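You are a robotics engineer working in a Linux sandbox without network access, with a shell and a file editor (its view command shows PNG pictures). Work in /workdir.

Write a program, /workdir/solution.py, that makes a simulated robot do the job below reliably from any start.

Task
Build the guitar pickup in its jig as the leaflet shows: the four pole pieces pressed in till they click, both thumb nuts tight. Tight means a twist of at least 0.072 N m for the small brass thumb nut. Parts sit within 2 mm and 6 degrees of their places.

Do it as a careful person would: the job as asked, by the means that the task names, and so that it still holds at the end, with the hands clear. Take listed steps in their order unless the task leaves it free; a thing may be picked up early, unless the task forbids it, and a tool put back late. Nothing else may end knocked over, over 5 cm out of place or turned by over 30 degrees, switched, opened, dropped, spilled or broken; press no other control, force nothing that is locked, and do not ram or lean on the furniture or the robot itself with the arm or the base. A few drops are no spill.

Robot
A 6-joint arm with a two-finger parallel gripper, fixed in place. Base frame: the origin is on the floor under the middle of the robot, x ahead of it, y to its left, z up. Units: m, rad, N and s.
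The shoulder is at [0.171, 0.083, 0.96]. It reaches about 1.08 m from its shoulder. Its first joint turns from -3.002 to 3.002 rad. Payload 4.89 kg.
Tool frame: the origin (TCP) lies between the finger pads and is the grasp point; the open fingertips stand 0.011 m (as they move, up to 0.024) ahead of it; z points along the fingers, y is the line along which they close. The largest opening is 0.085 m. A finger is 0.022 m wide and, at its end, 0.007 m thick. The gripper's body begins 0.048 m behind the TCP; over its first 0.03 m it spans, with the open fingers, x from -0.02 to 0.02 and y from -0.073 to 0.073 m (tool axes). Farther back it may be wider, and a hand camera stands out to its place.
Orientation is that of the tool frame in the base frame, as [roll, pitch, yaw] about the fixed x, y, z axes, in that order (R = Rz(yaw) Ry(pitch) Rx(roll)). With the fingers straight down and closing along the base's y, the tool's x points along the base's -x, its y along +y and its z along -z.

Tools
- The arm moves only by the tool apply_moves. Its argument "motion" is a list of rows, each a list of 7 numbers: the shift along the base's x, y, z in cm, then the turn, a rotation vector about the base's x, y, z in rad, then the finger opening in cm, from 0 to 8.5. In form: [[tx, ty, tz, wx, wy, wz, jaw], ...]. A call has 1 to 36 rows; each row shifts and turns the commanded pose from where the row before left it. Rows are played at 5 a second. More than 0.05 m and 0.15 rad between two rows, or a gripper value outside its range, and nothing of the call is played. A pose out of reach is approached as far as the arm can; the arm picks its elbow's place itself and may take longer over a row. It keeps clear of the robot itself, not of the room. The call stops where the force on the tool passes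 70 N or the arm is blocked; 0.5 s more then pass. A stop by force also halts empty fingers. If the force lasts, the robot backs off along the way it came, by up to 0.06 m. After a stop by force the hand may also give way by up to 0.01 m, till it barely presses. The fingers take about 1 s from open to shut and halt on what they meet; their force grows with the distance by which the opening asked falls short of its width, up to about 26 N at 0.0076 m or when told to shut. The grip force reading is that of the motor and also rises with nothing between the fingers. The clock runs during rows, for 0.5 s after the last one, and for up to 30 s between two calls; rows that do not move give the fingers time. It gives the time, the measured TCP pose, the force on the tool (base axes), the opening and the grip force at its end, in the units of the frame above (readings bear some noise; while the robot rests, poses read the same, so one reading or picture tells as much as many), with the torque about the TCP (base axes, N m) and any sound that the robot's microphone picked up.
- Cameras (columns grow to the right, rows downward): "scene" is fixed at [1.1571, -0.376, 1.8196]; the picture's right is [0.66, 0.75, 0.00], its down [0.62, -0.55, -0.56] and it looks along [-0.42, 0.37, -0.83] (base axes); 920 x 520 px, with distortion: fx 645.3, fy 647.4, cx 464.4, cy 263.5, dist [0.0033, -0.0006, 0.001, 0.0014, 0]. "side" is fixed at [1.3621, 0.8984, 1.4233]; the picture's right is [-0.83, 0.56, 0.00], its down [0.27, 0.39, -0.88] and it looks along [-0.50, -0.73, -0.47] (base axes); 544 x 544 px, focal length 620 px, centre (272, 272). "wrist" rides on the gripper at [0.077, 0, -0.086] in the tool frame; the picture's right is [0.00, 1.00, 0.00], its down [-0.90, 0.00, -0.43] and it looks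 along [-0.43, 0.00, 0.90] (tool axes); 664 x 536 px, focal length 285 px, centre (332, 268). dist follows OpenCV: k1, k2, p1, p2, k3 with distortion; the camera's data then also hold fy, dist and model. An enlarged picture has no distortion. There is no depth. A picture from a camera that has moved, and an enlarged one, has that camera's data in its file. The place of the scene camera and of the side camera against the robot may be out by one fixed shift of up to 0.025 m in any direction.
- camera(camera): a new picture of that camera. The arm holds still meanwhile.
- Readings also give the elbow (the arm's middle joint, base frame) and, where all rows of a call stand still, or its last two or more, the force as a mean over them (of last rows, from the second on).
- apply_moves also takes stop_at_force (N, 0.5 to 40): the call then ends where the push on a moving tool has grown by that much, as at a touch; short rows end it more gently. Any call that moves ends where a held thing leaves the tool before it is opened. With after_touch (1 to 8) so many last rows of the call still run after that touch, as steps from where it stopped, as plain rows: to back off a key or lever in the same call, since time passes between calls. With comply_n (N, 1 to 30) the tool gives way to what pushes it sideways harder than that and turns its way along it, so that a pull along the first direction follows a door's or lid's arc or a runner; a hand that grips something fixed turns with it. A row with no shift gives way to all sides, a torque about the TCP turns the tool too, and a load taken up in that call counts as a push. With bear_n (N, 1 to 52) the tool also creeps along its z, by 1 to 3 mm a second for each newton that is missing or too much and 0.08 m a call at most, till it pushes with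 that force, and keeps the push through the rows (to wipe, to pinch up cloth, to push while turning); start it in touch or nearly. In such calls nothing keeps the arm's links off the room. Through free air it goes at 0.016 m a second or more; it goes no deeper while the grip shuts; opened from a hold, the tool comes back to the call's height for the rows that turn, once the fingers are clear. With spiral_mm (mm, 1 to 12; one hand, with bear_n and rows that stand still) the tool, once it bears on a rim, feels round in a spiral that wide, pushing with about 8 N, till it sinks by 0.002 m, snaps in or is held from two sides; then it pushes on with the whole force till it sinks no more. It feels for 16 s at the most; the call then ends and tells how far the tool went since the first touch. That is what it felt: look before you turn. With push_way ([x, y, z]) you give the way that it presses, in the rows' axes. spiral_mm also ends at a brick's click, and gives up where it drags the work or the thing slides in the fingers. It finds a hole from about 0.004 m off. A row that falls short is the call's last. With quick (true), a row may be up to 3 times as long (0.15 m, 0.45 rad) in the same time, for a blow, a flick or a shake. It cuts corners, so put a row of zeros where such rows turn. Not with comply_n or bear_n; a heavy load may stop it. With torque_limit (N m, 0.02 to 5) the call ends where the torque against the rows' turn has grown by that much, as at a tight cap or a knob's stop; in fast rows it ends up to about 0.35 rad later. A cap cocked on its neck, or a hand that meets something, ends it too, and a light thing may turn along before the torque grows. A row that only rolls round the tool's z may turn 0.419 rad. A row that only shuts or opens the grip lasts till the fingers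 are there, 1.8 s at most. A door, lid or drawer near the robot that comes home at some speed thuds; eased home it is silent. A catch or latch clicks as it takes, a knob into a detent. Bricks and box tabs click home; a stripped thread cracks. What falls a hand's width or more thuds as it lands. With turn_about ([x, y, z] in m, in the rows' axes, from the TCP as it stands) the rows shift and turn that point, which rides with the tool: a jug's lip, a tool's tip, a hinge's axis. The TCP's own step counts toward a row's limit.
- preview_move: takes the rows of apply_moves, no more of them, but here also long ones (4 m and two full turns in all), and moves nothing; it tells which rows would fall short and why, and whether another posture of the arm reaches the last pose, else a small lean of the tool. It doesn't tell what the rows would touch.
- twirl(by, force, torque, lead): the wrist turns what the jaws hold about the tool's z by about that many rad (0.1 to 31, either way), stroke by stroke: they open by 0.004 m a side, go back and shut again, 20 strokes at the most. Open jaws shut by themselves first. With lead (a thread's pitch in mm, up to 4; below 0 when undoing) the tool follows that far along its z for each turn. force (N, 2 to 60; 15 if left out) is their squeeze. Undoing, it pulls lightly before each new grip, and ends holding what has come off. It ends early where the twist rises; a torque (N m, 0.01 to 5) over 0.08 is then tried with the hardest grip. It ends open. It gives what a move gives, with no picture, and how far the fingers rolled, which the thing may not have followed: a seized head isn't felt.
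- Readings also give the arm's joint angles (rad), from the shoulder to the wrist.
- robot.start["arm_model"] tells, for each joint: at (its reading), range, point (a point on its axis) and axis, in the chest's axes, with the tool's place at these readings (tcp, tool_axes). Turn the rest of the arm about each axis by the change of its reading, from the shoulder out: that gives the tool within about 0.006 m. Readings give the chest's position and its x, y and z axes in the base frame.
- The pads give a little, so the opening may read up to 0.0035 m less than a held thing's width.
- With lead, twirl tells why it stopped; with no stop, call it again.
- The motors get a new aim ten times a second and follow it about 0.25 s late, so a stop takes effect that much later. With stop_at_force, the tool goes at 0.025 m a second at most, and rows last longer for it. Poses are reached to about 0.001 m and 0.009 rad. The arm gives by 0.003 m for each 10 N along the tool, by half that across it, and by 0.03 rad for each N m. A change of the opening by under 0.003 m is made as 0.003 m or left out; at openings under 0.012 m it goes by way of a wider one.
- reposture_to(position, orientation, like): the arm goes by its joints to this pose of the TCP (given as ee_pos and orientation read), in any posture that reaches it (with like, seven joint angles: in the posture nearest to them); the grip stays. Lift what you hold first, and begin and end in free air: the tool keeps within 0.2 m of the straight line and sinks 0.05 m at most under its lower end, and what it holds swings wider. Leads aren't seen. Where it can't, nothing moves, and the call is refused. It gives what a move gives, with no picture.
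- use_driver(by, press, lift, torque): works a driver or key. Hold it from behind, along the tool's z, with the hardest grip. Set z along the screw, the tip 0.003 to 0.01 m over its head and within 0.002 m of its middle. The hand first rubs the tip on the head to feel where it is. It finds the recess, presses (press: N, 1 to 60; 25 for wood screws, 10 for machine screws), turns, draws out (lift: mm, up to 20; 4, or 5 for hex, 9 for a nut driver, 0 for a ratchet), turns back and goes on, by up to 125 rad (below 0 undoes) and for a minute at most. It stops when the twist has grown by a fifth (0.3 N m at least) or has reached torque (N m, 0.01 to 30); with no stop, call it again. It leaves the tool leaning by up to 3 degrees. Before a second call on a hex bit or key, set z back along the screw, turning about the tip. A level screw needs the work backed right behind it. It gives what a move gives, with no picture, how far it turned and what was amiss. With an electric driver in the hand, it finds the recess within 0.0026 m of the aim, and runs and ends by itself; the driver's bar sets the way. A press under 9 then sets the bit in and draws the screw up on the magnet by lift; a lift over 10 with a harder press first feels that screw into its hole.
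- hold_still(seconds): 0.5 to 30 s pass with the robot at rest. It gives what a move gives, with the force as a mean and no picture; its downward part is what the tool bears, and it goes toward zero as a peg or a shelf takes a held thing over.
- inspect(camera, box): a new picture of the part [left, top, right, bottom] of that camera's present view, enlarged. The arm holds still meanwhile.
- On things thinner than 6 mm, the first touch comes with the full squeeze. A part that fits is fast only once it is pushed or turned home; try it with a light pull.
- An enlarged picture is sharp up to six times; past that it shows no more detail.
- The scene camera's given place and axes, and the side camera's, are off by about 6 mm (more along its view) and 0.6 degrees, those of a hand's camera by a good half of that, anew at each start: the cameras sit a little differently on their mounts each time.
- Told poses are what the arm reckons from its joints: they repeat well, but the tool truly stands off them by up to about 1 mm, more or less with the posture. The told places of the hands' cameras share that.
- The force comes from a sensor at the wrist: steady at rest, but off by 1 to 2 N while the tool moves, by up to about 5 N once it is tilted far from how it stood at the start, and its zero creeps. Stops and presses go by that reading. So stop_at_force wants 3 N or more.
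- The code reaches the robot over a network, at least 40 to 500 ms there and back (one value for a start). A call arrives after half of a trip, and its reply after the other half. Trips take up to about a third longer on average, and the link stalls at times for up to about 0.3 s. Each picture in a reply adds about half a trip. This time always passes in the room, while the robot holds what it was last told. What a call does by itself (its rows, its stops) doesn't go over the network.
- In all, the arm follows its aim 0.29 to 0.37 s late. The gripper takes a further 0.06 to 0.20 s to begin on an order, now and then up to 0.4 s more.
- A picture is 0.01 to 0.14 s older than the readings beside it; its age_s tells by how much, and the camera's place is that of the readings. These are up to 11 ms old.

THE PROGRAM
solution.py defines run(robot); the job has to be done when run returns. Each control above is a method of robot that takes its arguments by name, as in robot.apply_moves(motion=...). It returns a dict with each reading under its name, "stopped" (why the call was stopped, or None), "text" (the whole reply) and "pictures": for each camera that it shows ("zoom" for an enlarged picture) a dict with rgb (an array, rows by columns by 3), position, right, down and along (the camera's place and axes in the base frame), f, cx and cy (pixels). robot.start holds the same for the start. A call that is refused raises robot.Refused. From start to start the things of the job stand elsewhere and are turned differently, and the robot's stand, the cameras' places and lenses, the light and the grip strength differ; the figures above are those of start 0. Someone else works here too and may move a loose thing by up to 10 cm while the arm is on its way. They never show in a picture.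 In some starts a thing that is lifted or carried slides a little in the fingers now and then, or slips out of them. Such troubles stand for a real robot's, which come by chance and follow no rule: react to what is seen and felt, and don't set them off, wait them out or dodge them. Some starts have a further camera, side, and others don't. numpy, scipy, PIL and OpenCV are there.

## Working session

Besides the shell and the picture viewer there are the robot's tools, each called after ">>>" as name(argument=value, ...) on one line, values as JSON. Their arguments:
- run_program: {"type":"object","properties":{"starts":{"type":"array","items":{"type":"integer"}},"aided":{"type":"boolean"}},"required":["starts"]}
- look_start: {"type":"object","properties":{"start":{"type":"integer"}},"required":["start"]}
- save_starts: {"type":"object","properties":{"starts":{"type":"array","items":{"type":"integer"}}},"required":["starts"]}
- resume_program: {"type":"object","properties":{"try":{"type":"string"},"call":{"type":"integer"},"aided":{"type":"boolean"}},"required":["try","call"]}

Start 0 reads:
t: 0.0
ee_pos: [0.4631, -0.3161, 1.2005]
orientation: [3.141, 0.0, -3.142]
force: [0.0, 0.0, 0.0]
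moment: [0.0, 0.0, 0.0]
finger_gap: 0.0853
finger_force: 0.1
joint angles: [-0.93, 0.016, 0.0, 1.408, 1.424, 1.571, -0.93]
elbow: [0.0693, -0.0012, 1.3851]
chest position: [-0.0001, -0.0, 0.9601]
chest axes: [[1.0, -0.0002, 0.0], [0.0002, 1.0, 0.0], [0.0, 0.0, 1.0]]
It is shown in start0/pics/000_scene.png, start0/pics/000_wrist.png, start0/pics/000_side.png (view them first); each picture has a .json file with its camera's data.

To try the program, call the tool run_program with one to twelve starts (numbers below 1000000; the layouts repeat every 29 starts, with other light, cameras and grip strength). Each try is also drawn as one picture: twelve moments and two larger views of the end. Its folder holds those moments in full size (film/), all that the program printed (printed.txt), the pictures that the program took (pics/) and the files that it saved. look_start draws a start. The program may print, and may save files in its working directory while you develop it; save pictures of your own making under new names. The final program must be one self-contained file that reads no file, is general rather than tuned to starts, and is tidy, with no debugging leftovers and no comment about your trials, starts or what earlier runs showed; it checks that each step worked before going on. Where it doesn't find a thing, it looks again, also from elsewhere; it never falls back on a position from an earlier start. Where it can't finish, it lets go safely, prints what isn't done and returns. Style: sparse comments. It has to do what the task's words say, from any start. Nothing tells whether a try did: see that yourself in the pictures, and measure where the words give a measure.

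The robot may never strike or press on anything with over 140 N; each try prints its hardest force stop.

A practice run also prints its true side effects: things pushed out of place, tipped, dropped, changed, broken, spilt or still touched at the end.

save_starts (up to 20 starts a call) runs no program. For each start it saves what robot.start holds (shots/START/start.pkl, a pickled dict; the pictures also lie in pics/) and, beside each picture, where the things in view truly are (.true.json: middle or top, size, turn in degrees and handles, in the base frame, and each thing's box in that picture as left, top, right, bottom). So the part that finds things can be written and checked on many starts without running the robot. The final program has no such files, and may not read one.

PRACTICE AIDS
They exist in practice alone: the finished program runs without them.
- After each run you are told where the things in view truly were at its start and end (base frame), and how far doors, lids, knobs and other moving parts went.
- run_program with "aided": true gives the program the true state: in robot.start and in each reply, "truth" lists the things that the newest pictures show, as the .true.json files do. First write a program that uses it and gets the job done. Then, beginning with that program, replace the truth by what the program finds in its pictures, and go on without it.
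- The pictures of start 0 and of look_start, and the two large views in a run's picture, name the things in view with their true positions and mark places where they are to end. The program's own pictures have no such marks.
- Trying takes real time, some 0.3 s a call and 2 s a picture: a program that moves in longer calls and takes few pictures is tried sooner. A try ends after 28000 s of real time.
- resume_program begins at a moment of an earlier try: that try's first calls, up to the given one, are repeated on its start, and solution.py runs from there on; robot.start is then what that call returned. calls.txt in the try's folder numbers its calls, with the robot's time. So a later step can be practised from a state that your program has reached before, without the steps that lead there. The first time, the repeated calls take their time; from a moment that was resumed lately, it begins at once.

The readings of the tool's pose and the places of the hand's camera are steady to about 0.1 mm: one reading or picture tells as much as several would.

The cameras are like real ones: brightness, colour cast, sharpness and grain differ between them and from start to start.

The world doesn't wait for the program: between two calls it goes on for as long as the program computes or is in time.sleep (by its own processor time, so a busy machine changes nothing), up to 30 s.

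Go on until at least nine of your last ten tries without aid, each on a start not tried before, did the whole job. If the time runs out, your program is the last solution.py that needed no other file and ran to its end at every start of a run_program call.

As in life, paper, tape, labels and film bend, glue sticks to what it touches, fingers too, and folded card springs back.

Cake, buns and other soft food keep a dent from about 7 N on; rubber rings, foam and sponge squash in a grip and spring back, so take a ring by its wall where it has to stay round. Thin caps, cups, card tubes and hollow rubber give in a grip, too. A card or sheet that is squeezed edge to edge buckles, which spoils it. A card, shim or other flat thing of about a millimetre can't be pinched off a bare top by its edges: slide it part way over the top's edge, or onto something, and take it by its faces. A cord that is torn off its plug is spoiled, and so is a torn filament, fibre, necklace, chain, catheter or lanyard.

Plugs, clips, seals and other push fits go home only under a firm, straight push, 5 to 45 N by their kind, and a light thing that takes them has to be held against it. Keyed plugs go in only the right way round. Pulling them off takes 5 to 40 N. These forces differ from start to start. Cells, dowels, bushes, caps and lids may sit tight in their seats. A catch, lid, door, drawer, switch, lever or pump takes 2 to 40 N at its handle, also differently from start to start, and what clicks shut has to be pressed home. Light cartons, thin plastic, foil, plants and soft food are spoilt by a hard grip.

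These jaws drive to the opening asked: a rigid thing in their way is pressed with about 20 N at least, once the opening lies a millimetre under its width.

```bash
cd /workdir; ls -laR . | head -50; for f in start0/pics/*.json; do echo $f; cat $f; echo; done; nproc; free -g; python3 -V; pip list 2>/dev/null
```

```text
.:
total 16
drwxr-xr-x  4 agent agent 4096 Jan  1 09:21 .
drwxr-xr-x 22 root  root  4096 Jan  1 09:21 ..
drwxr-xr-x  2 agent agent 4096 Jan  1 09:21 pics
drwxr-xr-x  3 agent agent 4096 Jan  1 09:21 start0

./pics:
total 8
drwxr-xr-x 2 agent agent 4096 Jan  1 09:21 .
drwxr-xr-x 4 agent agent 4096 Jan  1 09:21 ..

./start0:
total 12
drwxr-xr-x 3 agent agent 4096 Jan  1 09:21 .
drwxr-xr-x 4 agent agent 4096 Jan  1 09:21 ..
drwxr-xr-x 2 agent agent 4096 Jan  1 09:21 pics

./start0/pics:
total 1696
drwxr-xr-x 2 agent agent   4096 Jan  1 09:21 .
drwxr-xr-x 3 agent agent   4096 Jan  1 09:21 ..
-rw-r--r-- 1 agent agent    274 Jan  1  1970 000_scene.json
-rw-r--r-- 1 agent agent 757439 Jan  1  1970 000_scene.png
-rw-r--r-- 1 agent agent    196 Jan  1  1970 000_side.json
-rw-r--r-- 1 agent agent 496666 Jan  1  1970 000_side.png
-rw-r--r-- 1 agent agent    197 Jan  1  1970 000_wrist.json
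-rw-r--r-- 1 agent agent 454863 Jan  1  1970 000_wrist.png
start0/pics/000_scene.json
{"position": [1.1571, -0.376, 1.8196], "right": [0.6632, 0.7484, 0.0], "down": [0.6179, -0.5476, -0.5642], "along": [-0.4223, 0.3742, -0.8256], "f": 645.3, "cx": 464.4, "cy": 263.5, "fy": 647.4, "dist": [0.0033, -0.0006, 0.001, 0.0014, 0], "model": "radial", "age_s": 0.103}
start0/pics/000_side.json
{"position": [1.3621, 0.8984, 1.4233], "right": [-0.8256, 0.5643, 0.0], "down": [0.266, 0.3891, -0.882], "along": [-0.4977, -0.7281, -0.4713], "f": 620.2, "cx": 272.0, "cy": 272.0, "age_s": 0.074}
start0/pics/000_wrist.json
{"position": [0.3864, -0.3159, 1.2858], "right": [-0.0001, 1.0, 0.0014], "down": [0.9032, -0.0006, 0.4292], "along": [0.4292, 0.0013, -0.9032], "f": 284.7, "cx": 332.0, "cy": 268.0, "age_s": 0.031}
2
               total        used        free      shared  buff/cache   available
Mem:               3           0           3           0           0           3
Swap:              0           0           0
Python 3.13.15
```

View /workdir/start0/pics/000_scene.png

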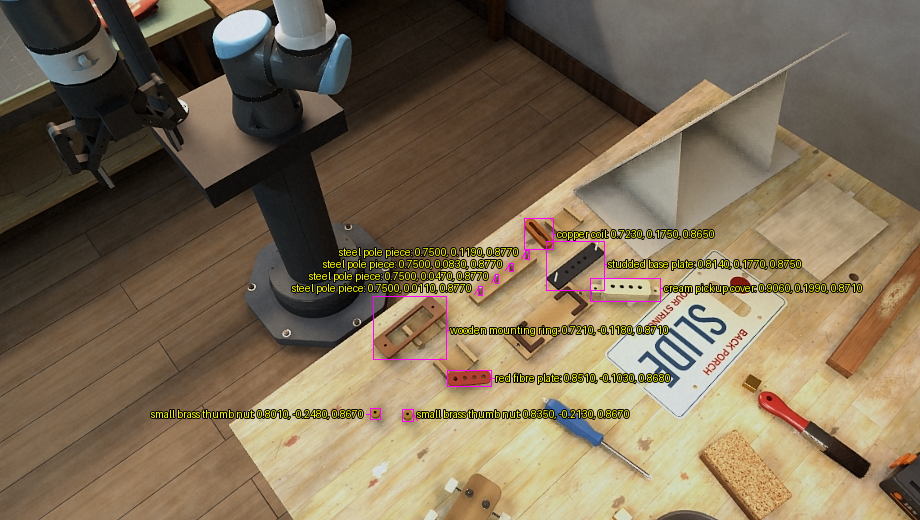

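View /workdir/start0/pics/000_wrist.png

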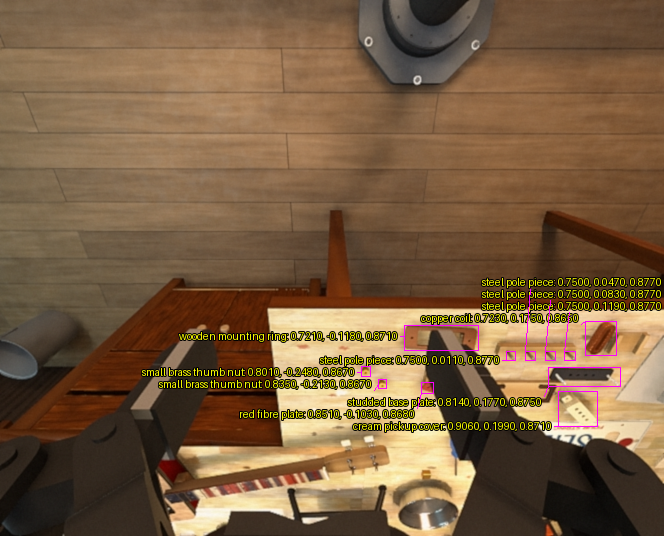

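View /workdir/start0/pics/000_side.png

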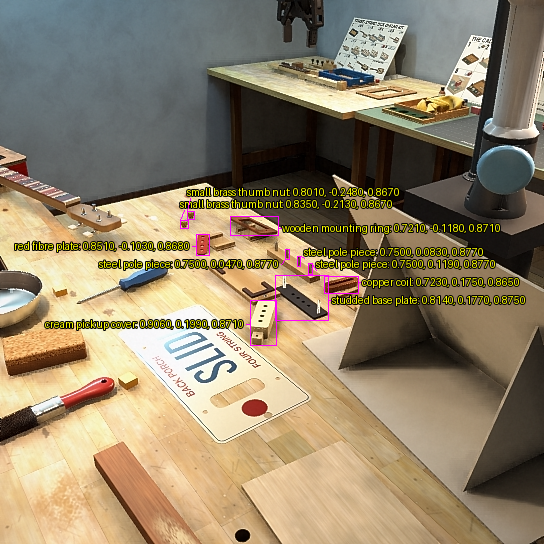

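>>> save_starts(starts=[0,1,2,3,4,5,6,7,8,9,10,11,12,13,14])

```text
shots/0: start.pkl, pics/000_scene.true.json, pics/000_wrist.true.json, pics/000_side.true.json
shots/1: start.pkl, pics/000_scene.true.json, pics/000_wrist.true.json, pics/000_side.true.json
shots/2: start.pkl, pics/000_scene.true.json, pics/000_wrist.true.json, pics/000_side.true.json
shots/3: start.pkl, pics/000_scene.true.json, pics/000_wrist.true.json, pics/000_side.true.json
shots/4: start.pkl, pics/000_scene.true.json, pics/000_wrist.true.json, pics/000_side.true.json
shots/5: start.pkl, pics/000_scene.true.json, pics/000_wrist.true.json, pics/000_side.true.json
shots/6: start.pkl, pics/000_scene.true.json, pics/000_wrist.true.json, pics/000_side.true.json
shots/7: start.pkl, pics/000_scene.true.json, pics/000_wrist.true.json, pics/000_side.true.json
shots/8: start.pkl, pics/000_scene.true.json, pics/000_wrist.true.json, pics/000_side.true.json
shots/9: start.pkl, pics/000_scene.true.json, pics/000_wrist.true.json, pics/000_side.true.json
shots/10: start.pkl, pics/000_scene.true.json, pics/000_wrist.true.json, pics/000_side.true.json
shots/11: start.pkl, pics/000_scene.true.json, pics/000_wrist.true.json, pics/000_side.true.json
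shots/12: start.pkl, pics/000_scene.true.json, pics/000_wrist.true.json, pics/000_side.true.json
shots/13: start.pkl, pics/000_scene.true.json, pics/000_wrist.true.json, pics/000_side.true.json
shots/14: start.pkl, pics/000_scene.true.json, pics/000_wrist.true.json, pics/000_side.true.json
```

```bash
cd /workdir; ls shots/0 shots/0/pics; cat shots/0/pics/000_scene.true.json; echo; python3 -c "
import pickle
d=pickle.load(open('shots/0/start.pkl','rb'))
for k,v in d.items():
    if k=='pictures':
        for c,p in v.items(): print(c,{a:(b if a!='rgb' else b.shape) for a,b in p.items()})
    else: print(k,repr(v))
"; python3 -c "
import cv2,scipy,numpy,PIL;print(cv2.__version__,scipy.__version__,numpy.__version__,PIL.__version__)
import matplotlib"
```

```text
shots/0:
pics
start.pkl

shots/0/pics:
000_scene.json
000_scene.png
000_scene.true.json
000_side.json
000_side.png
000_side.true.json
000_wrist.json
000_wrist.png
000_wrist.true.json
{"time_s": 0.0, "things": [{"name": "studded base plate", "centre": [0.814, 0.177, 0.875], "size": [0.116, 0.03, 0.03], "yaw": 89.0, "tilt": 0, "foot_top_z": [0.86, 0.89], "box": [546, 241, 604, 290]}, {"name": "copper coil", "centre": [0.723, 0.175, 0.865], "size": [0.069, 0.022, 0.011], "yaw": -7.0, "tilt": 0, "foot_top_z": [0.86, 0.871], "box": [524, 218, 553, 249]}, {"name": "red fibre plate", "centre": [0.851, -0.103, 0.868], "size": [0.069, 0.022, 0.003], "yaw": 58.0, "tilt": 10, "foot_top_z": [0.86, 0.875], "box": [447, 370, 491, 386]}, {"name": "cream pickup cover", "centre": [0.906, 0.199, 0.871], "size": [0.114, 0.03, 0.022], "yaw": 46.0, "tilt": 0, "foot_top_z": [0.86, 0.881], "box": [590, 278, 660, 301]}, {"name": "wooden mounting ring", "centre": [0.721, -0.118, 0.871], "size": [0.124, 0.046, 0.005], "yaw": -90.0, "tilt":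 10, "foot_top_z": [0.86, 0.882], "box": [373, 296, 446, 359]}, {"name": "steel pole piece", "centre": [0.75, 0.119, 0.877], "size": [0.006, 0.006, 0.026], "yaw": -90.0, "tilt": 0, "foot_top_z": [0.864, 0.89], "box": [525, 250, 529, 259]}, {"name": "steel pole piece", "centre": [0.75, 0.083, 0.877], "size": [0.006, 0.006, 0.026], "yaw": -90.0, "tilt": 0, "foot_top_z": [0.864, 0.89], "box": [509, 263, 513, 271]}, {"name": "steel pole piece", "centre": [0.75, 0.047, 0.877], "size": [0.006, 0.006, 0.026], "yaw": -90.0, "tilt": 0, "foot_top_z": [0.864, 0.89], "box": [495, 274, 498, 283]}, {"name": "steel pole piece", "centre": [0.75, 0.011, 0.877], "size": [0.006, 0.006, 0.026], "yaw": -90.0, "tilt": 0, "foot_top_z": [0.864, 0.89], "box": [478, 286, 482, 295]}, {"name": "small brass thumb nut", "centre": [0.835, -0.213, 0.867], "size": [0.015, 0.014, 0.014], "yaw": -14.0, "tilt": 0, "foot_top_z": [0.86, 0.874], "box": [402, 409, 413, 421]}, {"name": "small brass thumb nut", "centre": [0.801, -0.248, 0.867], "size": [0.015, 0.014, 0.014], "yaw": 121.0, "tilt": 0, "foot_top_z": [0.86, 0.874], "box": [370, 408, 380, 419]}]}
stopped None
text 't: 0.0\nee_pos: [0.4631, -0.3161, 1.2005]\norientation: [3.141, 0.0, -3.142]\nforce: [0.0, 0.0, 0.0]\nmoment: [0.0, 0.0, 0.0]\nfinger_gap: 0.0853\nfinger_force: 0.1\njoint angles: [-0.93, 0.016, 0.0, 1.408, 1.424, 1.571, -0.93]\nelbow: [0.0693, -0.0012, 1.3851]\nchest position: [-0.0001, -0.0, 0.9601]\nchest axes: [[1.0, -0.0002, 0.0], [0.0002, 1.0, 0.0], [0.0, 0.0, 1.0]]'
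t 0.0
ee_pos [0.4631, -0.3161, 1.2005]
orientation [3.141, 0.0, -3.142]
force [0.0, 0.0, 0.0]
moment [0.0, 0.0, 0.0]
finger_gap 0.0853
finger_force 0.1
joint angles [-0.93, 0.016, 0.0, 1.408, 1.424, 1.571, -0.93]
elbow [0.0693, -0.0012, 1.3851]
chest position [-0.0001, -0.0, 0.9601]
chest axes [[1.0, -0.0002, 0.0], [0.0002, 1.0, 0.0], [0.0, 0.0, 1.0]]
scene {'position': array([ 1.1571, -0.376 ,  1.8196]), 'right': array([0.6632, 0.7484, 0.    ]), 'down': array([ 0.6179, -0.5476, -0.5642]), 'along': array([-0.4223,  0.3742, -0.8256]), 'f': 645.3, 'cx': 464.4, 'cy': 263.5, 'fy': 647.4, 'dist': array([ 0.0033, -0.0006,  0.001 ,  0.0014,  0.    ]), 'model': 'radial', 'age_s': 0.103, 'rgb': (520, 920, 3)}
wrist {'position': array([ 0.3864, -0.3159,  1.2858]), 'right': array([-1.0e-04,  1.0e+00,  1.4e-03]), 'down': array([ 9.032e-01, -6.000e-04,  4.292e-01]), 'along': array([ 0.4292,  0.0013, -0.9032]), 'f': 284.7, 'cx': 332.0, 'cy': 268.0, 'age_s': 0.031, 'rgb': (536, 664, 3)}
side {'position': array([1.3621, 0.8984, 1.4233]), 'right': array([-0.8256,  0.5643,  0.    ]), 'down': array([ 0.266 ,  0.3891, -0.882 ]), 'along': array([-0.4977, -0.7281, -0.4713]), 'f': 620.2, 'cx': 272.0, 'cy': 272.0, 'age_s': 0.074, 'rgb': (544, 544, 3)}
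arm_model {'at': [-0.92956, 0.01501, 0.0, 1.40831, 1.42349, 1.57097, -0.92956], 'range': [[-2.96706, 2.96706], [-1.65806, 1.95477], [0.0, 0.0], [0.03491, 2.86234], [-1.15192, 4.76475], [-2.96706, 2.96706], [-3.05433, 3.05433]], 'point': [[0.06, 0.0, 0.0], [0.1706, 0.0825, 0.0], [0.1706, 0.0825, 0.0], [0.0694, -0.0009, 0.425], [0.3014, -0.3116, 0.4825], [0.4031, -0.2357, 0.4825], [0.4629, -0.3158, 0.3825]], 'axis': [[0.0, 0.0, 1.0], [0.8014, 0.5982, 0.0], [0.0, 0.0, 0.0], [0.8014, 0.5982, 0.0], [-0.8014, -0.5982, 0.0], [-0.5982, 0.8014, -0.0001], [0.0, -0.0002, -1.0]], 'slides': [False, False, False, False, False, False, False], 'tcp': [0.4629, -0.3159, 0.2405], 'tool_axes': [[-1.0, 0.0, 0.0], [0.0, 1.0, -0.0002], [0.0, -0.0002, -1.0]]}
4.12.0 1.16.1 2.3.5 12.3.0Traceback (most recent call last):
  File "<string>", line 3, in <module>
    import matplotlib
ModuleNotFoundError: No module named 'matplotlib'
```

```bash
cd /workdir; mkdir -p tmp; python3 -c "
import cv2,numpy as np
ims=[cv2.imread(f'shots/{i}/pics/000_scene.png') for i in range(15)]
print([i.shape for i in ims])
ims=[cv2.resize(i,(920,520)) for i in ims]
for k in range(2):
    s=ims[k*6:k*6+6]
    cv2.imwrite(f'tmp/m{k}.png',np.vstack([np.hstack(s[j*2:j*2+2]) for j in range(3)]))
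"
```

```text
[(520, 920, 3), (520, 920, 3), (520, 920, 3), (520, 920, 3), (520, 920, 3), (520, 920, 3), (520, 920, 3), (520, 920, 3), (520, 920, 3), (520, 920, 3), (520, 920, 3), (520, 920, 3), (520, 920, 3), (520, 920, 3), (520, 920, 3)]
```

View /workdir/tmp/m0.png

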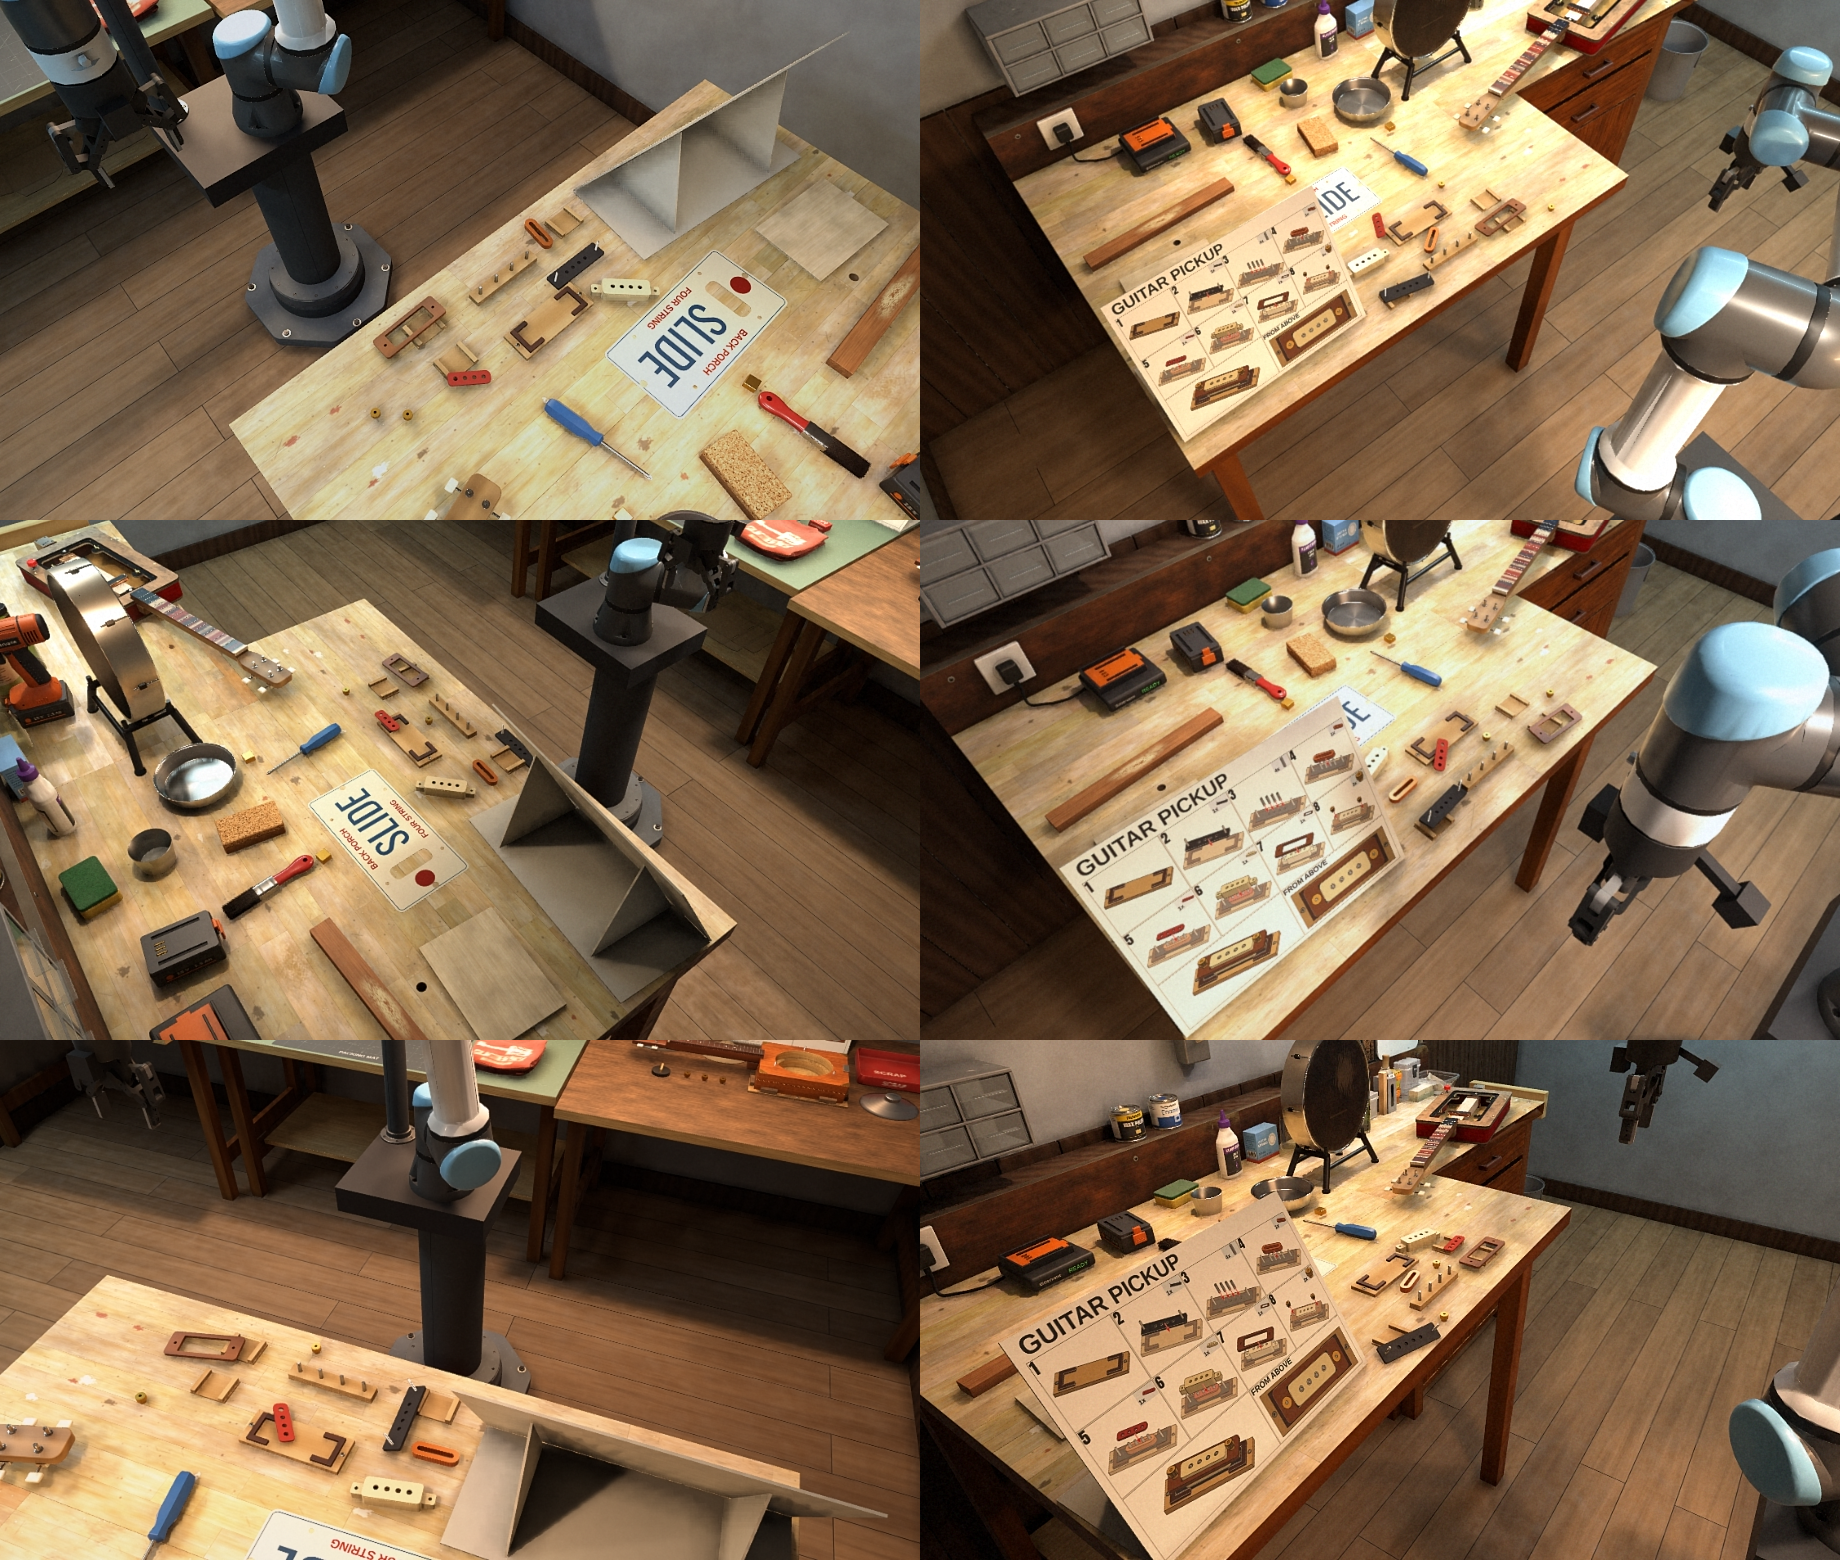

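View /workdir/tmp/m1.png

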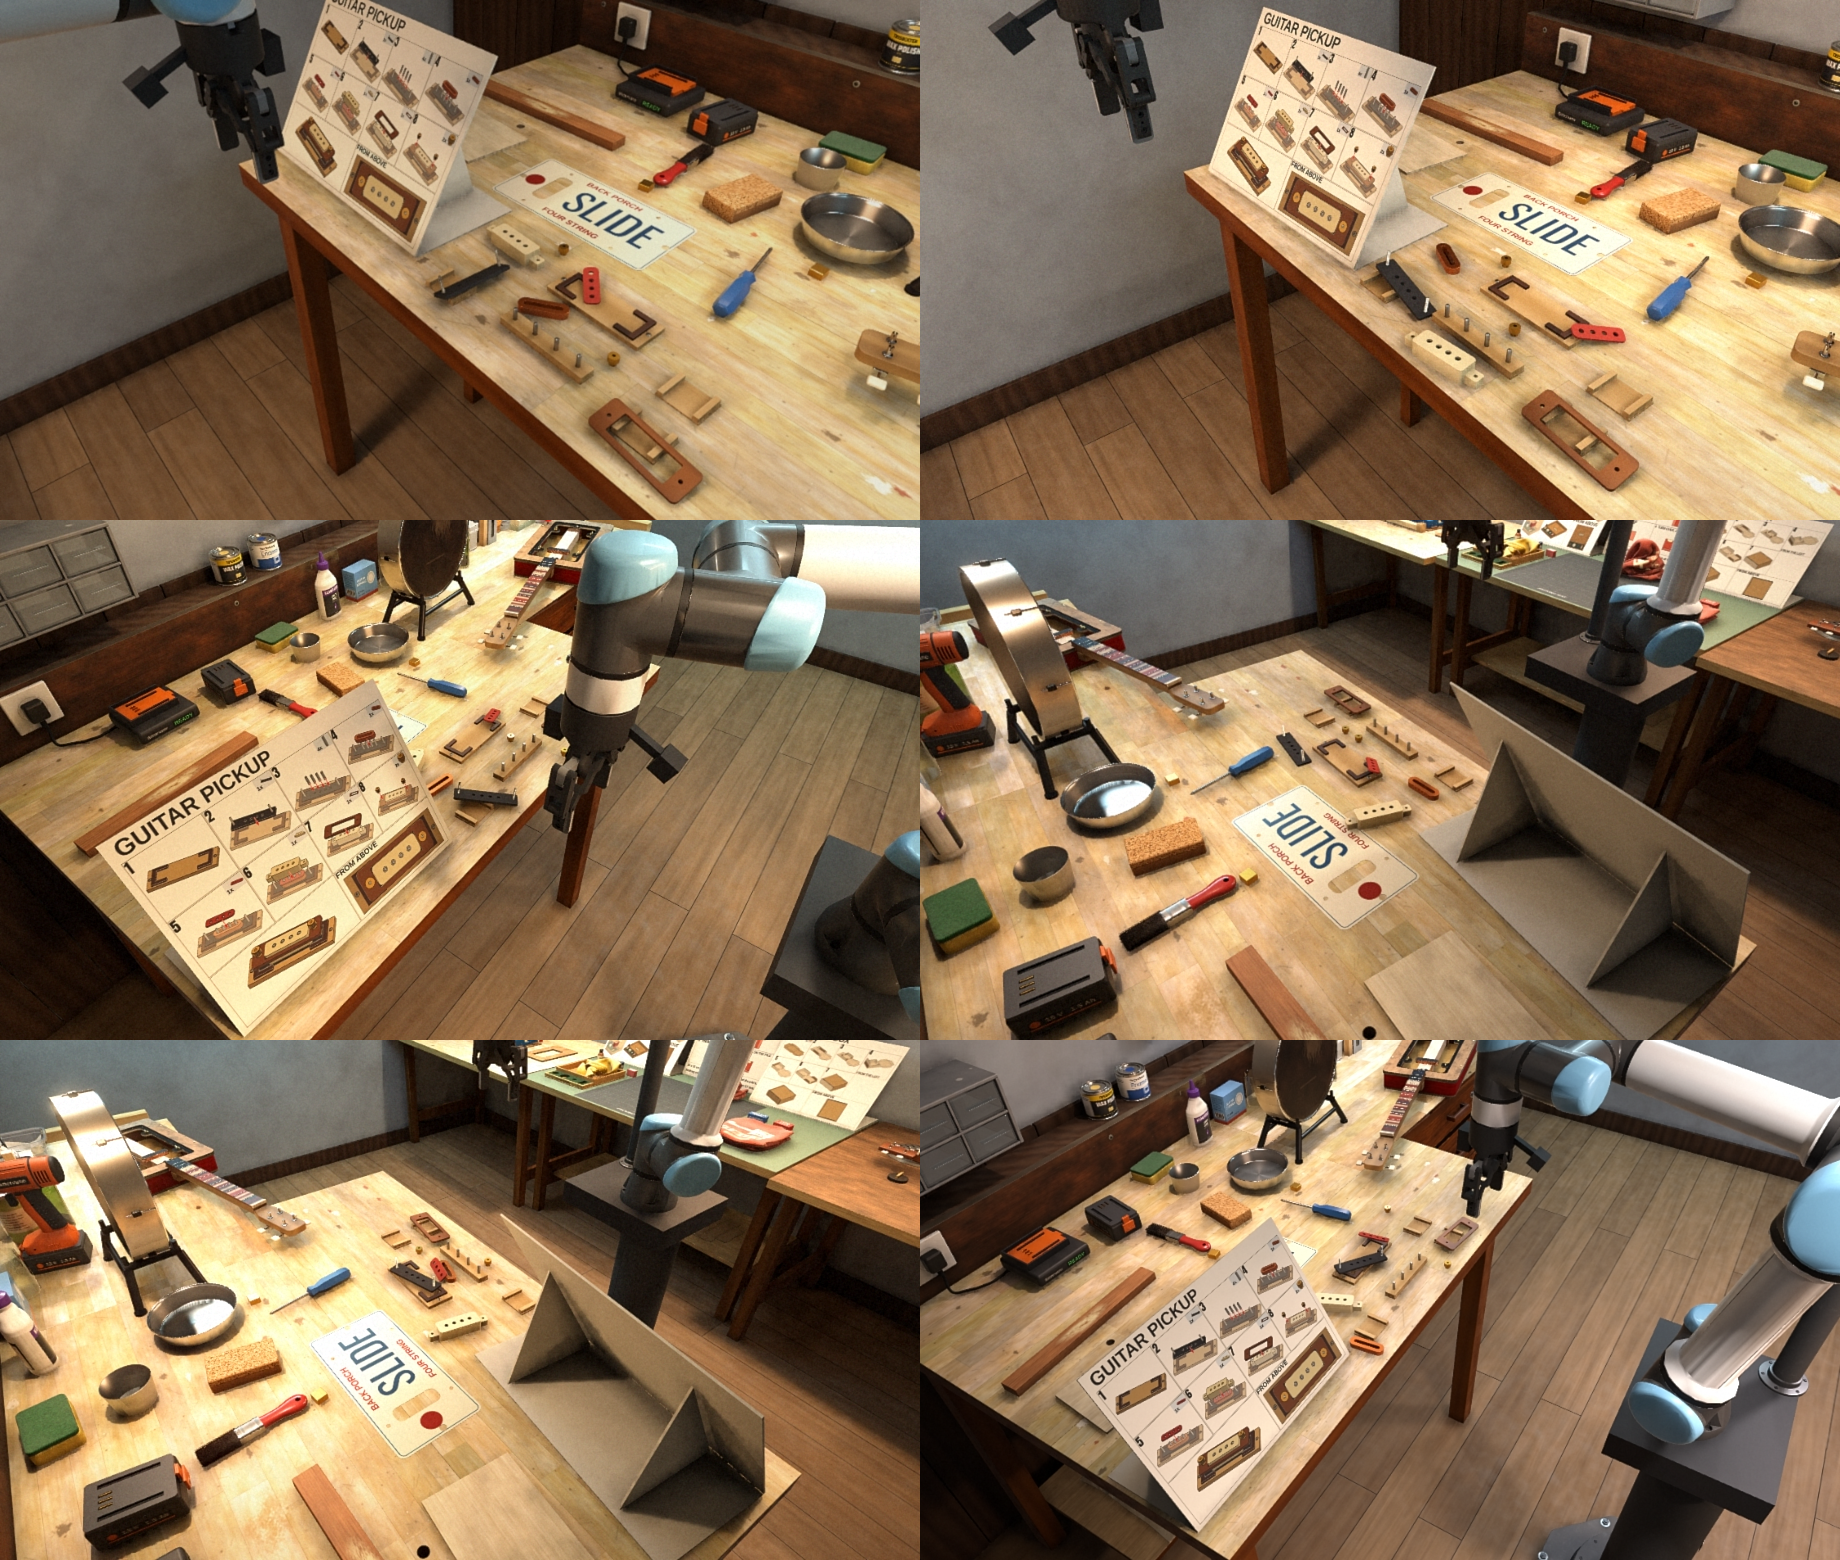

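>>> save_starts(starts=[15,16,17,18,19,20,21,22,23,24,25,26,27,28])

```text
shots/15: start.pkl, pics/000_scene.true.json, pics/000_wrist.true.json, pics/000_side.true.json
shots/16: start.pkl, pics/000_scene.true.json, pics/000_wrist.true.json, pics/000_side.true.json
shots/17: start.pkl, pics/000_scene.true.json, pics/000_wrist.true.json, pics/000_side.true.json
shots/18: start.pkl, pics/000_scene.true.json, pics/000_wrist.true.json, pics/000_side.true.json
shots/19: start.pkl, pics/000_scene.true.json, pics/000_wrist.true.json, pics/000_side.true.json
shots/20: start.pkl, pics/000_scene.true.json, pics/000_wrist.true.json, pics/000_side.true.json
shots/21: start.pkl, pics/000_scene.true.json, pics/000_wrist.true.json, pics/000_side.true.json
shots/22: start.pkl, pics/000_scene.true.json, pics/000_wrist.true.json, pics/000_side.true.json
shots/23: start.pkl, pics/000_scene.true.json, pics/000_wrist.true.json, pics/000_side.true.json
shots/24: start.pkl, pics/000_scene.true.json, pics/000_wrist.true.json, pics/000_side.true.json
shots/25: start.pkl, pics/000_scene.true.json, pics/000_wrist.true.json, pics/000_side.true.json
shots/26: start.pkl, pics/000_scene.true.json, pics/000_wrist.true.json, pics/000_side.true.json
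shots/27: start.pkl, pics/000_scene.true.json, pics/000_wrist.true.json, pics/000_side.true.json
shots/28: start.pkl, pics/000_scene.true.json, pics/000_wrist.true.json, pics/000_side.true.json
```

```bash
cd /workdir; cat > tab.py <<'E'
import json,pickle,glob,numpy as np
for i in range(29):
    d=pickle.load(open(f'shots/{i}/start.pkl','rb'))
    T={}
    for f in sorted(glob.glob(f'shots/{i}/pics/*.true.json')):
        for t in json.load(open(f))['things']:
            T[(t['name'],tuple(t['centre']))]=t
    w=d['pictures']['wrist']
    print('==',i,'ee',d['ee_pos'],d['orientation'],'chest',d['chest position'],'sh',d['arm_model']['point'][1],list(d['pictures']),'wf',w['f'],w['rgb'].shape,w.get('dist'))
    s=''
    for (n,c),t in sorted(T.items()):
        s+=f"{n.split()[-1] if 'plate' not in n else n.split()[1]} {c} y{t['yaw']:.0f} t{t['tilt']}; " if 'pole' not in n else f"P{c[:2]} "
    print('  ',s)
E
python3 tab.py
```

```text
== 0 ee [0.4631, -0.3161, 1.2005] [3.141, 0.0, -3.142] chest [-0.0001, -0.0, 0.9601] sh [0.1706, 0.0825, 0.0] ['scene', 'wrist', 'side'] wf 284.7 (536, 664, 3) None
   coil (0.723, 0.175, 0.865) y-7 t0; cover (0.906, 0.199, 0.871) y46 t0; fibre (0.851, -0.103, 0.868) y58 t10; nut (0.801, -0.248, 0.867) y121 t0; nut (0.835, -0.213, 0.867) y-14 t0; P(0.75, 0.011) P(0.75, 0.047) P(0.75, 0.083) P(0.75, 0.119) base (0.814, 0.177, 0.875) y89 t0; ring (0.721, -0.118, 0.871) y-90 t10; 
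== 1 ee [0.401, -0.4397, 1.1099] [-3.14, 0.002, 3.14] chest [-0.0001, 0.0001, 0.9598] sh [0.1862, 0.0558, 0.0] ['scene', 'wrist', 'side'] wf 284.7 (536, 664, 3) None
   coil (0.801, -0.074, 0.865) y-54 t0; cover (0.835, 0.08, 0.871) y-93 t0; fibre (0.906, -0.008, 0.866) y-27 t26; nut (0.703, -0.347, 0.867) y110 t0; nut (0.912, -0.198, 0.867) y-169 t0; P(0.75, -0.139) P(0.75, -0.103) P(0.75, -0.067) P(0.75, -0.031) base (0.731, 0.053, 0.885) y77 t0; ring (0.753, -0.236, 0.87) y-88 t11; 
== 2 ee [0.3236, 0.3255, 1.1732] [-3.14, -0.002, 3.142] chest [0.0002, 0.0, 0.9601] sh [-0.0139, 0.1166, 0.0] ['scene', 'wrist', 'side'] wf 284.7 (536, 664, 3) None
   coil (0.694, 0.231, 0.865) y-92 t0; cover (0.781, 0.221, 0.871) y-46 t0; fibre (0.771, 0.002, 0.874) y92 t0; nut (0.698, 0.048, 0.867) y166 t0; nut (0.789, -0.134, 0.867) y74 t0; P(0.65, 0.011) P(0.65, 0.047) P(0.65, 0.083) P(0.65, 0.119) base (0.597, 0.216, 0.875) y-91 t0; ring (0.648, -0.117, 0.871) y-88 t10; 
== 3 ee [0.4086, 0.3753, 1.2027] [-3.142, 0.0, 3.141] chest [-0.0001, -0.0001, 0.9601] sh [-0.0131, 0.1171, 0.0] ['scene', 'wrist', 'side'] wf 284.7 (536, 664, 3) None
   coil (0.823, 0.215, 0.865) y93 t0; cover (0.899, 0.222, 0.871) y106 t0; fibre (0.827, 0.108, 0.871) y125 t20; nut (0.78, -0.181, 0.867) y-99 t0; nut (0.796, 0.009, 0.867) y-158 t0; P(0.75, 0.011) P(0.75, 0.047) P(0.75, 0.083) P(0.75, 0.119) base (0.744, 0.194, 0.884) y98 t9; ring (0.72, -0.114, 0.871) y-94 t10; 
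== 4 ee [0.5121, -0.3535, 1.1329] [3.14, 0.0, 3.141] chest [-0.0001, -0.0001, 0.96] sh [0.168, 0.0859, 0.0] ['scene', 'wrist', 'side'] wf 284.7 (536, 664, 3) None
   coil (0.763, 0.257, 0.865) y94 t0; cover (0.843, 0.228, 0.871) y-79 t0; fibre (0.793, 0.035, 0.873) y-141 t18; nut (0.648, 0.01, 0.867) y28 t0; nut (0.825, -0.187, 0.867) y94 t0; P(0.7, 0.011) P(0.7, 0.047) P(0.7, 0.083) P(0.7, 0.119) base (0.723, 0.189, 0.88) y-176 t26; ring (0.705, -0.158, 0.869) y-80 t6; 
== 5 ee [0.4948, -0.2636, 1.1645] [-3.141, 0.0, 3.141] chest [0.0002, 0.0, 0.9598] sh [0.1601, 0.0949, 0.0] ['scene', 'wrist', 'side'] wf 284.7 (536, 664, 3) None
   coil (0.804, -0.084, 0.865) y101 t0; cover (0.874, -0.227, 0.871) y72 t0; fibre (0.802, -0.253, 0.871) y-85 t0; nut (0.69, -0.015, 0.867) y135 t0; nut (0.792, -0.163, 0.867) y-114 t0; P(0.75, -0.139) P(0.75, -0.103) P(0.75, -0.067) P(0.75, -0.031) base (0.693, 0.085, 0.881) y71 t33; ring (0.735, -0.25, 0.872) y-90 t0; 
== 6 ee [0.5202, 0.2081, 1.1118] [3.141, 0.0, -3.142] chest [-0.0001, -0.0002, 0.96] sh [0.0385, 0.1363, 0.0] ['scene', 'wrist', 'side'] wf 284.7 (536, 664, 3) None
   coil (0.797, 0.014, 0.865) y-56 t0; cover (0.862, 0.137, 0.871) y-92 t0; leaflet (0.835, 0.425, 0.993) y-90 t0; fibre (0.874, 0.0, 0.874) y44 t8; nut (0.794, -0.107, 0.867) y81 t0; nut (0.91, 0.085, 0.867) y-147 t0; P(0.75, -0.089) P(0.75, -0.053) P(0.75, -0.017) P(0.75, 0.019) base (0.76, 0.118, 0.883) y180 t24; ring (0.715, -0.214, 0.871) y-93 t11; 
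== 7 ee [0.4094, 0.2622, 1.1553] [3.14, 0.002, 3.141] chest [0.0, 0.0001, 0.9599] sh [0.0151, 0.1305, 0.0] ['scene', 'wrist', 'side'] wf 284.7 (536, 664, 3) None
   coil (0.797, 0.174, 0.865) y-115 t0; cover (0.646, 0.016, 0.871) y97 t0; leaflet (0.757, 0.453, 0.993) y-87 t0; fibre (0.829, -0.07, 0.869) y145 t15; nut (0.753, 0.0, 0.867) y-19 t0; nut (0.855, 0.114, 0.867) y1 t0; P(0.7, -0.039) P(0.7, -0.003) P(0.7, 0.033) P(0.7, 0.069) base (0.696, 0.146, 0.884) y82 t9; ring (0.673, -0.165, 0.871) y-90 t10; 
== 8 ee [0.45, 0.287, 1.1188] [3.14, 0.002, -3.141] chest [0.0001, 0.0001, 0.9601] sh [0.0121, 0.1294, 0.0] ['scene', 'wrist', 'side'] wf 284.7 (536, 664, 3) None
   coil (0.777, 0.169, 0.865) y-98 t0; cover (0.845, 0.167, 0.871) y-67 t0; leaflet (0.773, 0.465, 0.993) y-91 t0; fibre (0.818, -0.062, 0.871) y109 t16; nut (0.636, -0.053, 0.867) y-49 t0; nut (0.746, -0.026, 0.867) y-81 t0; P(0.7, -0.039) P(0.7, -0.003) P(0.7, 0.033) P(0.7, 0.069) base (0.685, 0.144, 0.884) y35 t11; ring (0.699, -0.161, 0.868) y-89 t15; 
== 9 ee [0.5508, -0.1037, 1.1404] [-3.14, 0.0, -3.141] chest [0.0, -0.0001, 0.9601] sh [0.1235, 0.1225, 0.0] ['scene', 'wrist', 'side'] wf 284.7 (536, 664, 3) None
   coil (0.85, 0.12, 0.865) y-84 t0; cover (0.961, 0.133, 0.871) y162 t0; fibre (0.886, 0.017, 0.873) y59 t27; nut (0.849, -0.079, 0.867) y-75 t0; nut (0.851, -0.121, 0.867) y-58 t0; P(0.8, -0.089) P(0.8, -0.053) P(0.8, -0.017) P(0.8, 0.019) base (0.967, -0.135, 0.875) y81 t0; ring (0.781, -0.216, 0.872) y-90 t0; 
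== 10 ee [0.5149, -0.1142, 1.1518] [-3.141, 0.0, -3.141] chest [0.0001, 0.0001, 0.96] sh [0.1304, 0.1187, 0.0] ['scene', 'wrist', 'side'] wf 284.7 (536, 664, 3) None
   coil (0.744, 0.019, 0.865) y75 t0; cover (0.827, 0.172, 0.871) y168 t0; fibre (0.756, 0.005, 0.869) y-105 t44; nut (0.658, 0.046, 0.867) y-97 t0; nut (0.75, -0.077, 0.867) y97 t0; P(0.7, -0.039) P(0.7, -0.003) P(0.7, 0.033) P(0.7, 0.069) base (0.814, 0.008, 0.887) y-75 t0; ring (0.684, -0.137, 0.872) y-97 t0; 
== 11 ee [0.4821, 0.0573, 1.1532] [-3.142, 0.002, -3.142] chest [-0.0001, 0.0001, 0.96] sh [0.0853, 0.1357, 0.0] ['scene', 'wrist', 'side'] wf 284.7 (536, 664, 3) None
   coil (0.616, 0.228, 0.865) y8 t0; cover (0.733, 0.166, 0.871) y25 t0; fibre (0.774, -0.055, 0.873) y17 t20; nut (0.592, -0.061, 0.867) y-155 t0; nut (0.805, -0.166, 0.867) y-37 t0; P(0.65, -0.039) P(0.65, -0.003) P(0.65, 0.033) P(0.65, 0.069) base (0.751, 0.035, 0.887) y-121 t4; ring (0.621, -0.166, 0.871) y-94 t10; 
== 12 ee [0.5667, -0.0094, 1.1824] [-3.142, 0.0, -3.142] chest [-0.0001, -0.0, 0.96] sh [0.099, 0.1324, 0.0] ['scene', 'wrist', 'side'] wf 284.7 (536, 664, 3) None
   coil (0.81, 0.077, 0.865) y119 t0; cover (0.901, 0.059, 0.871) y83 t0; fibre (0.887, -0.145, 0.871) y-77 t33; nut (0.812, -0.172, 0.867) y-170 t0; nut (0.9, -0.278, 0.867) y-96 t0; P(0.75, -0.139) P(0.75, -0.103) P(0.75, -0.067) P(0.75, -0.031) base (0.688, -0.073, 0.875) y82 t0; ring (0.704, -0.282, 0.869) y-88 t13; 
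== 13 ee [0.5431, -0.1339, 1.1229] [-3.142, 0.0, -3.141] chest [-0.0, 0.0001, 0.9598] sh [0.131, 0.1183, 0.0] ['scene', 'wrist', 'side'] wf 284.7 (536, 664, 3) NoneTraceback (most recent call last):
  File "/workdir/tab.py", line 12, in <module>
    s+=f"{n.split()[-1] if 'plate' not in n else n.split()[1]} {c} y{t['yaw']:.0f} t{t['tilt']}; " if 'pole' not in n else f"P{c[:2]} "
                                                                     ~^^^^^^^
KeyError: 'yaw'
```

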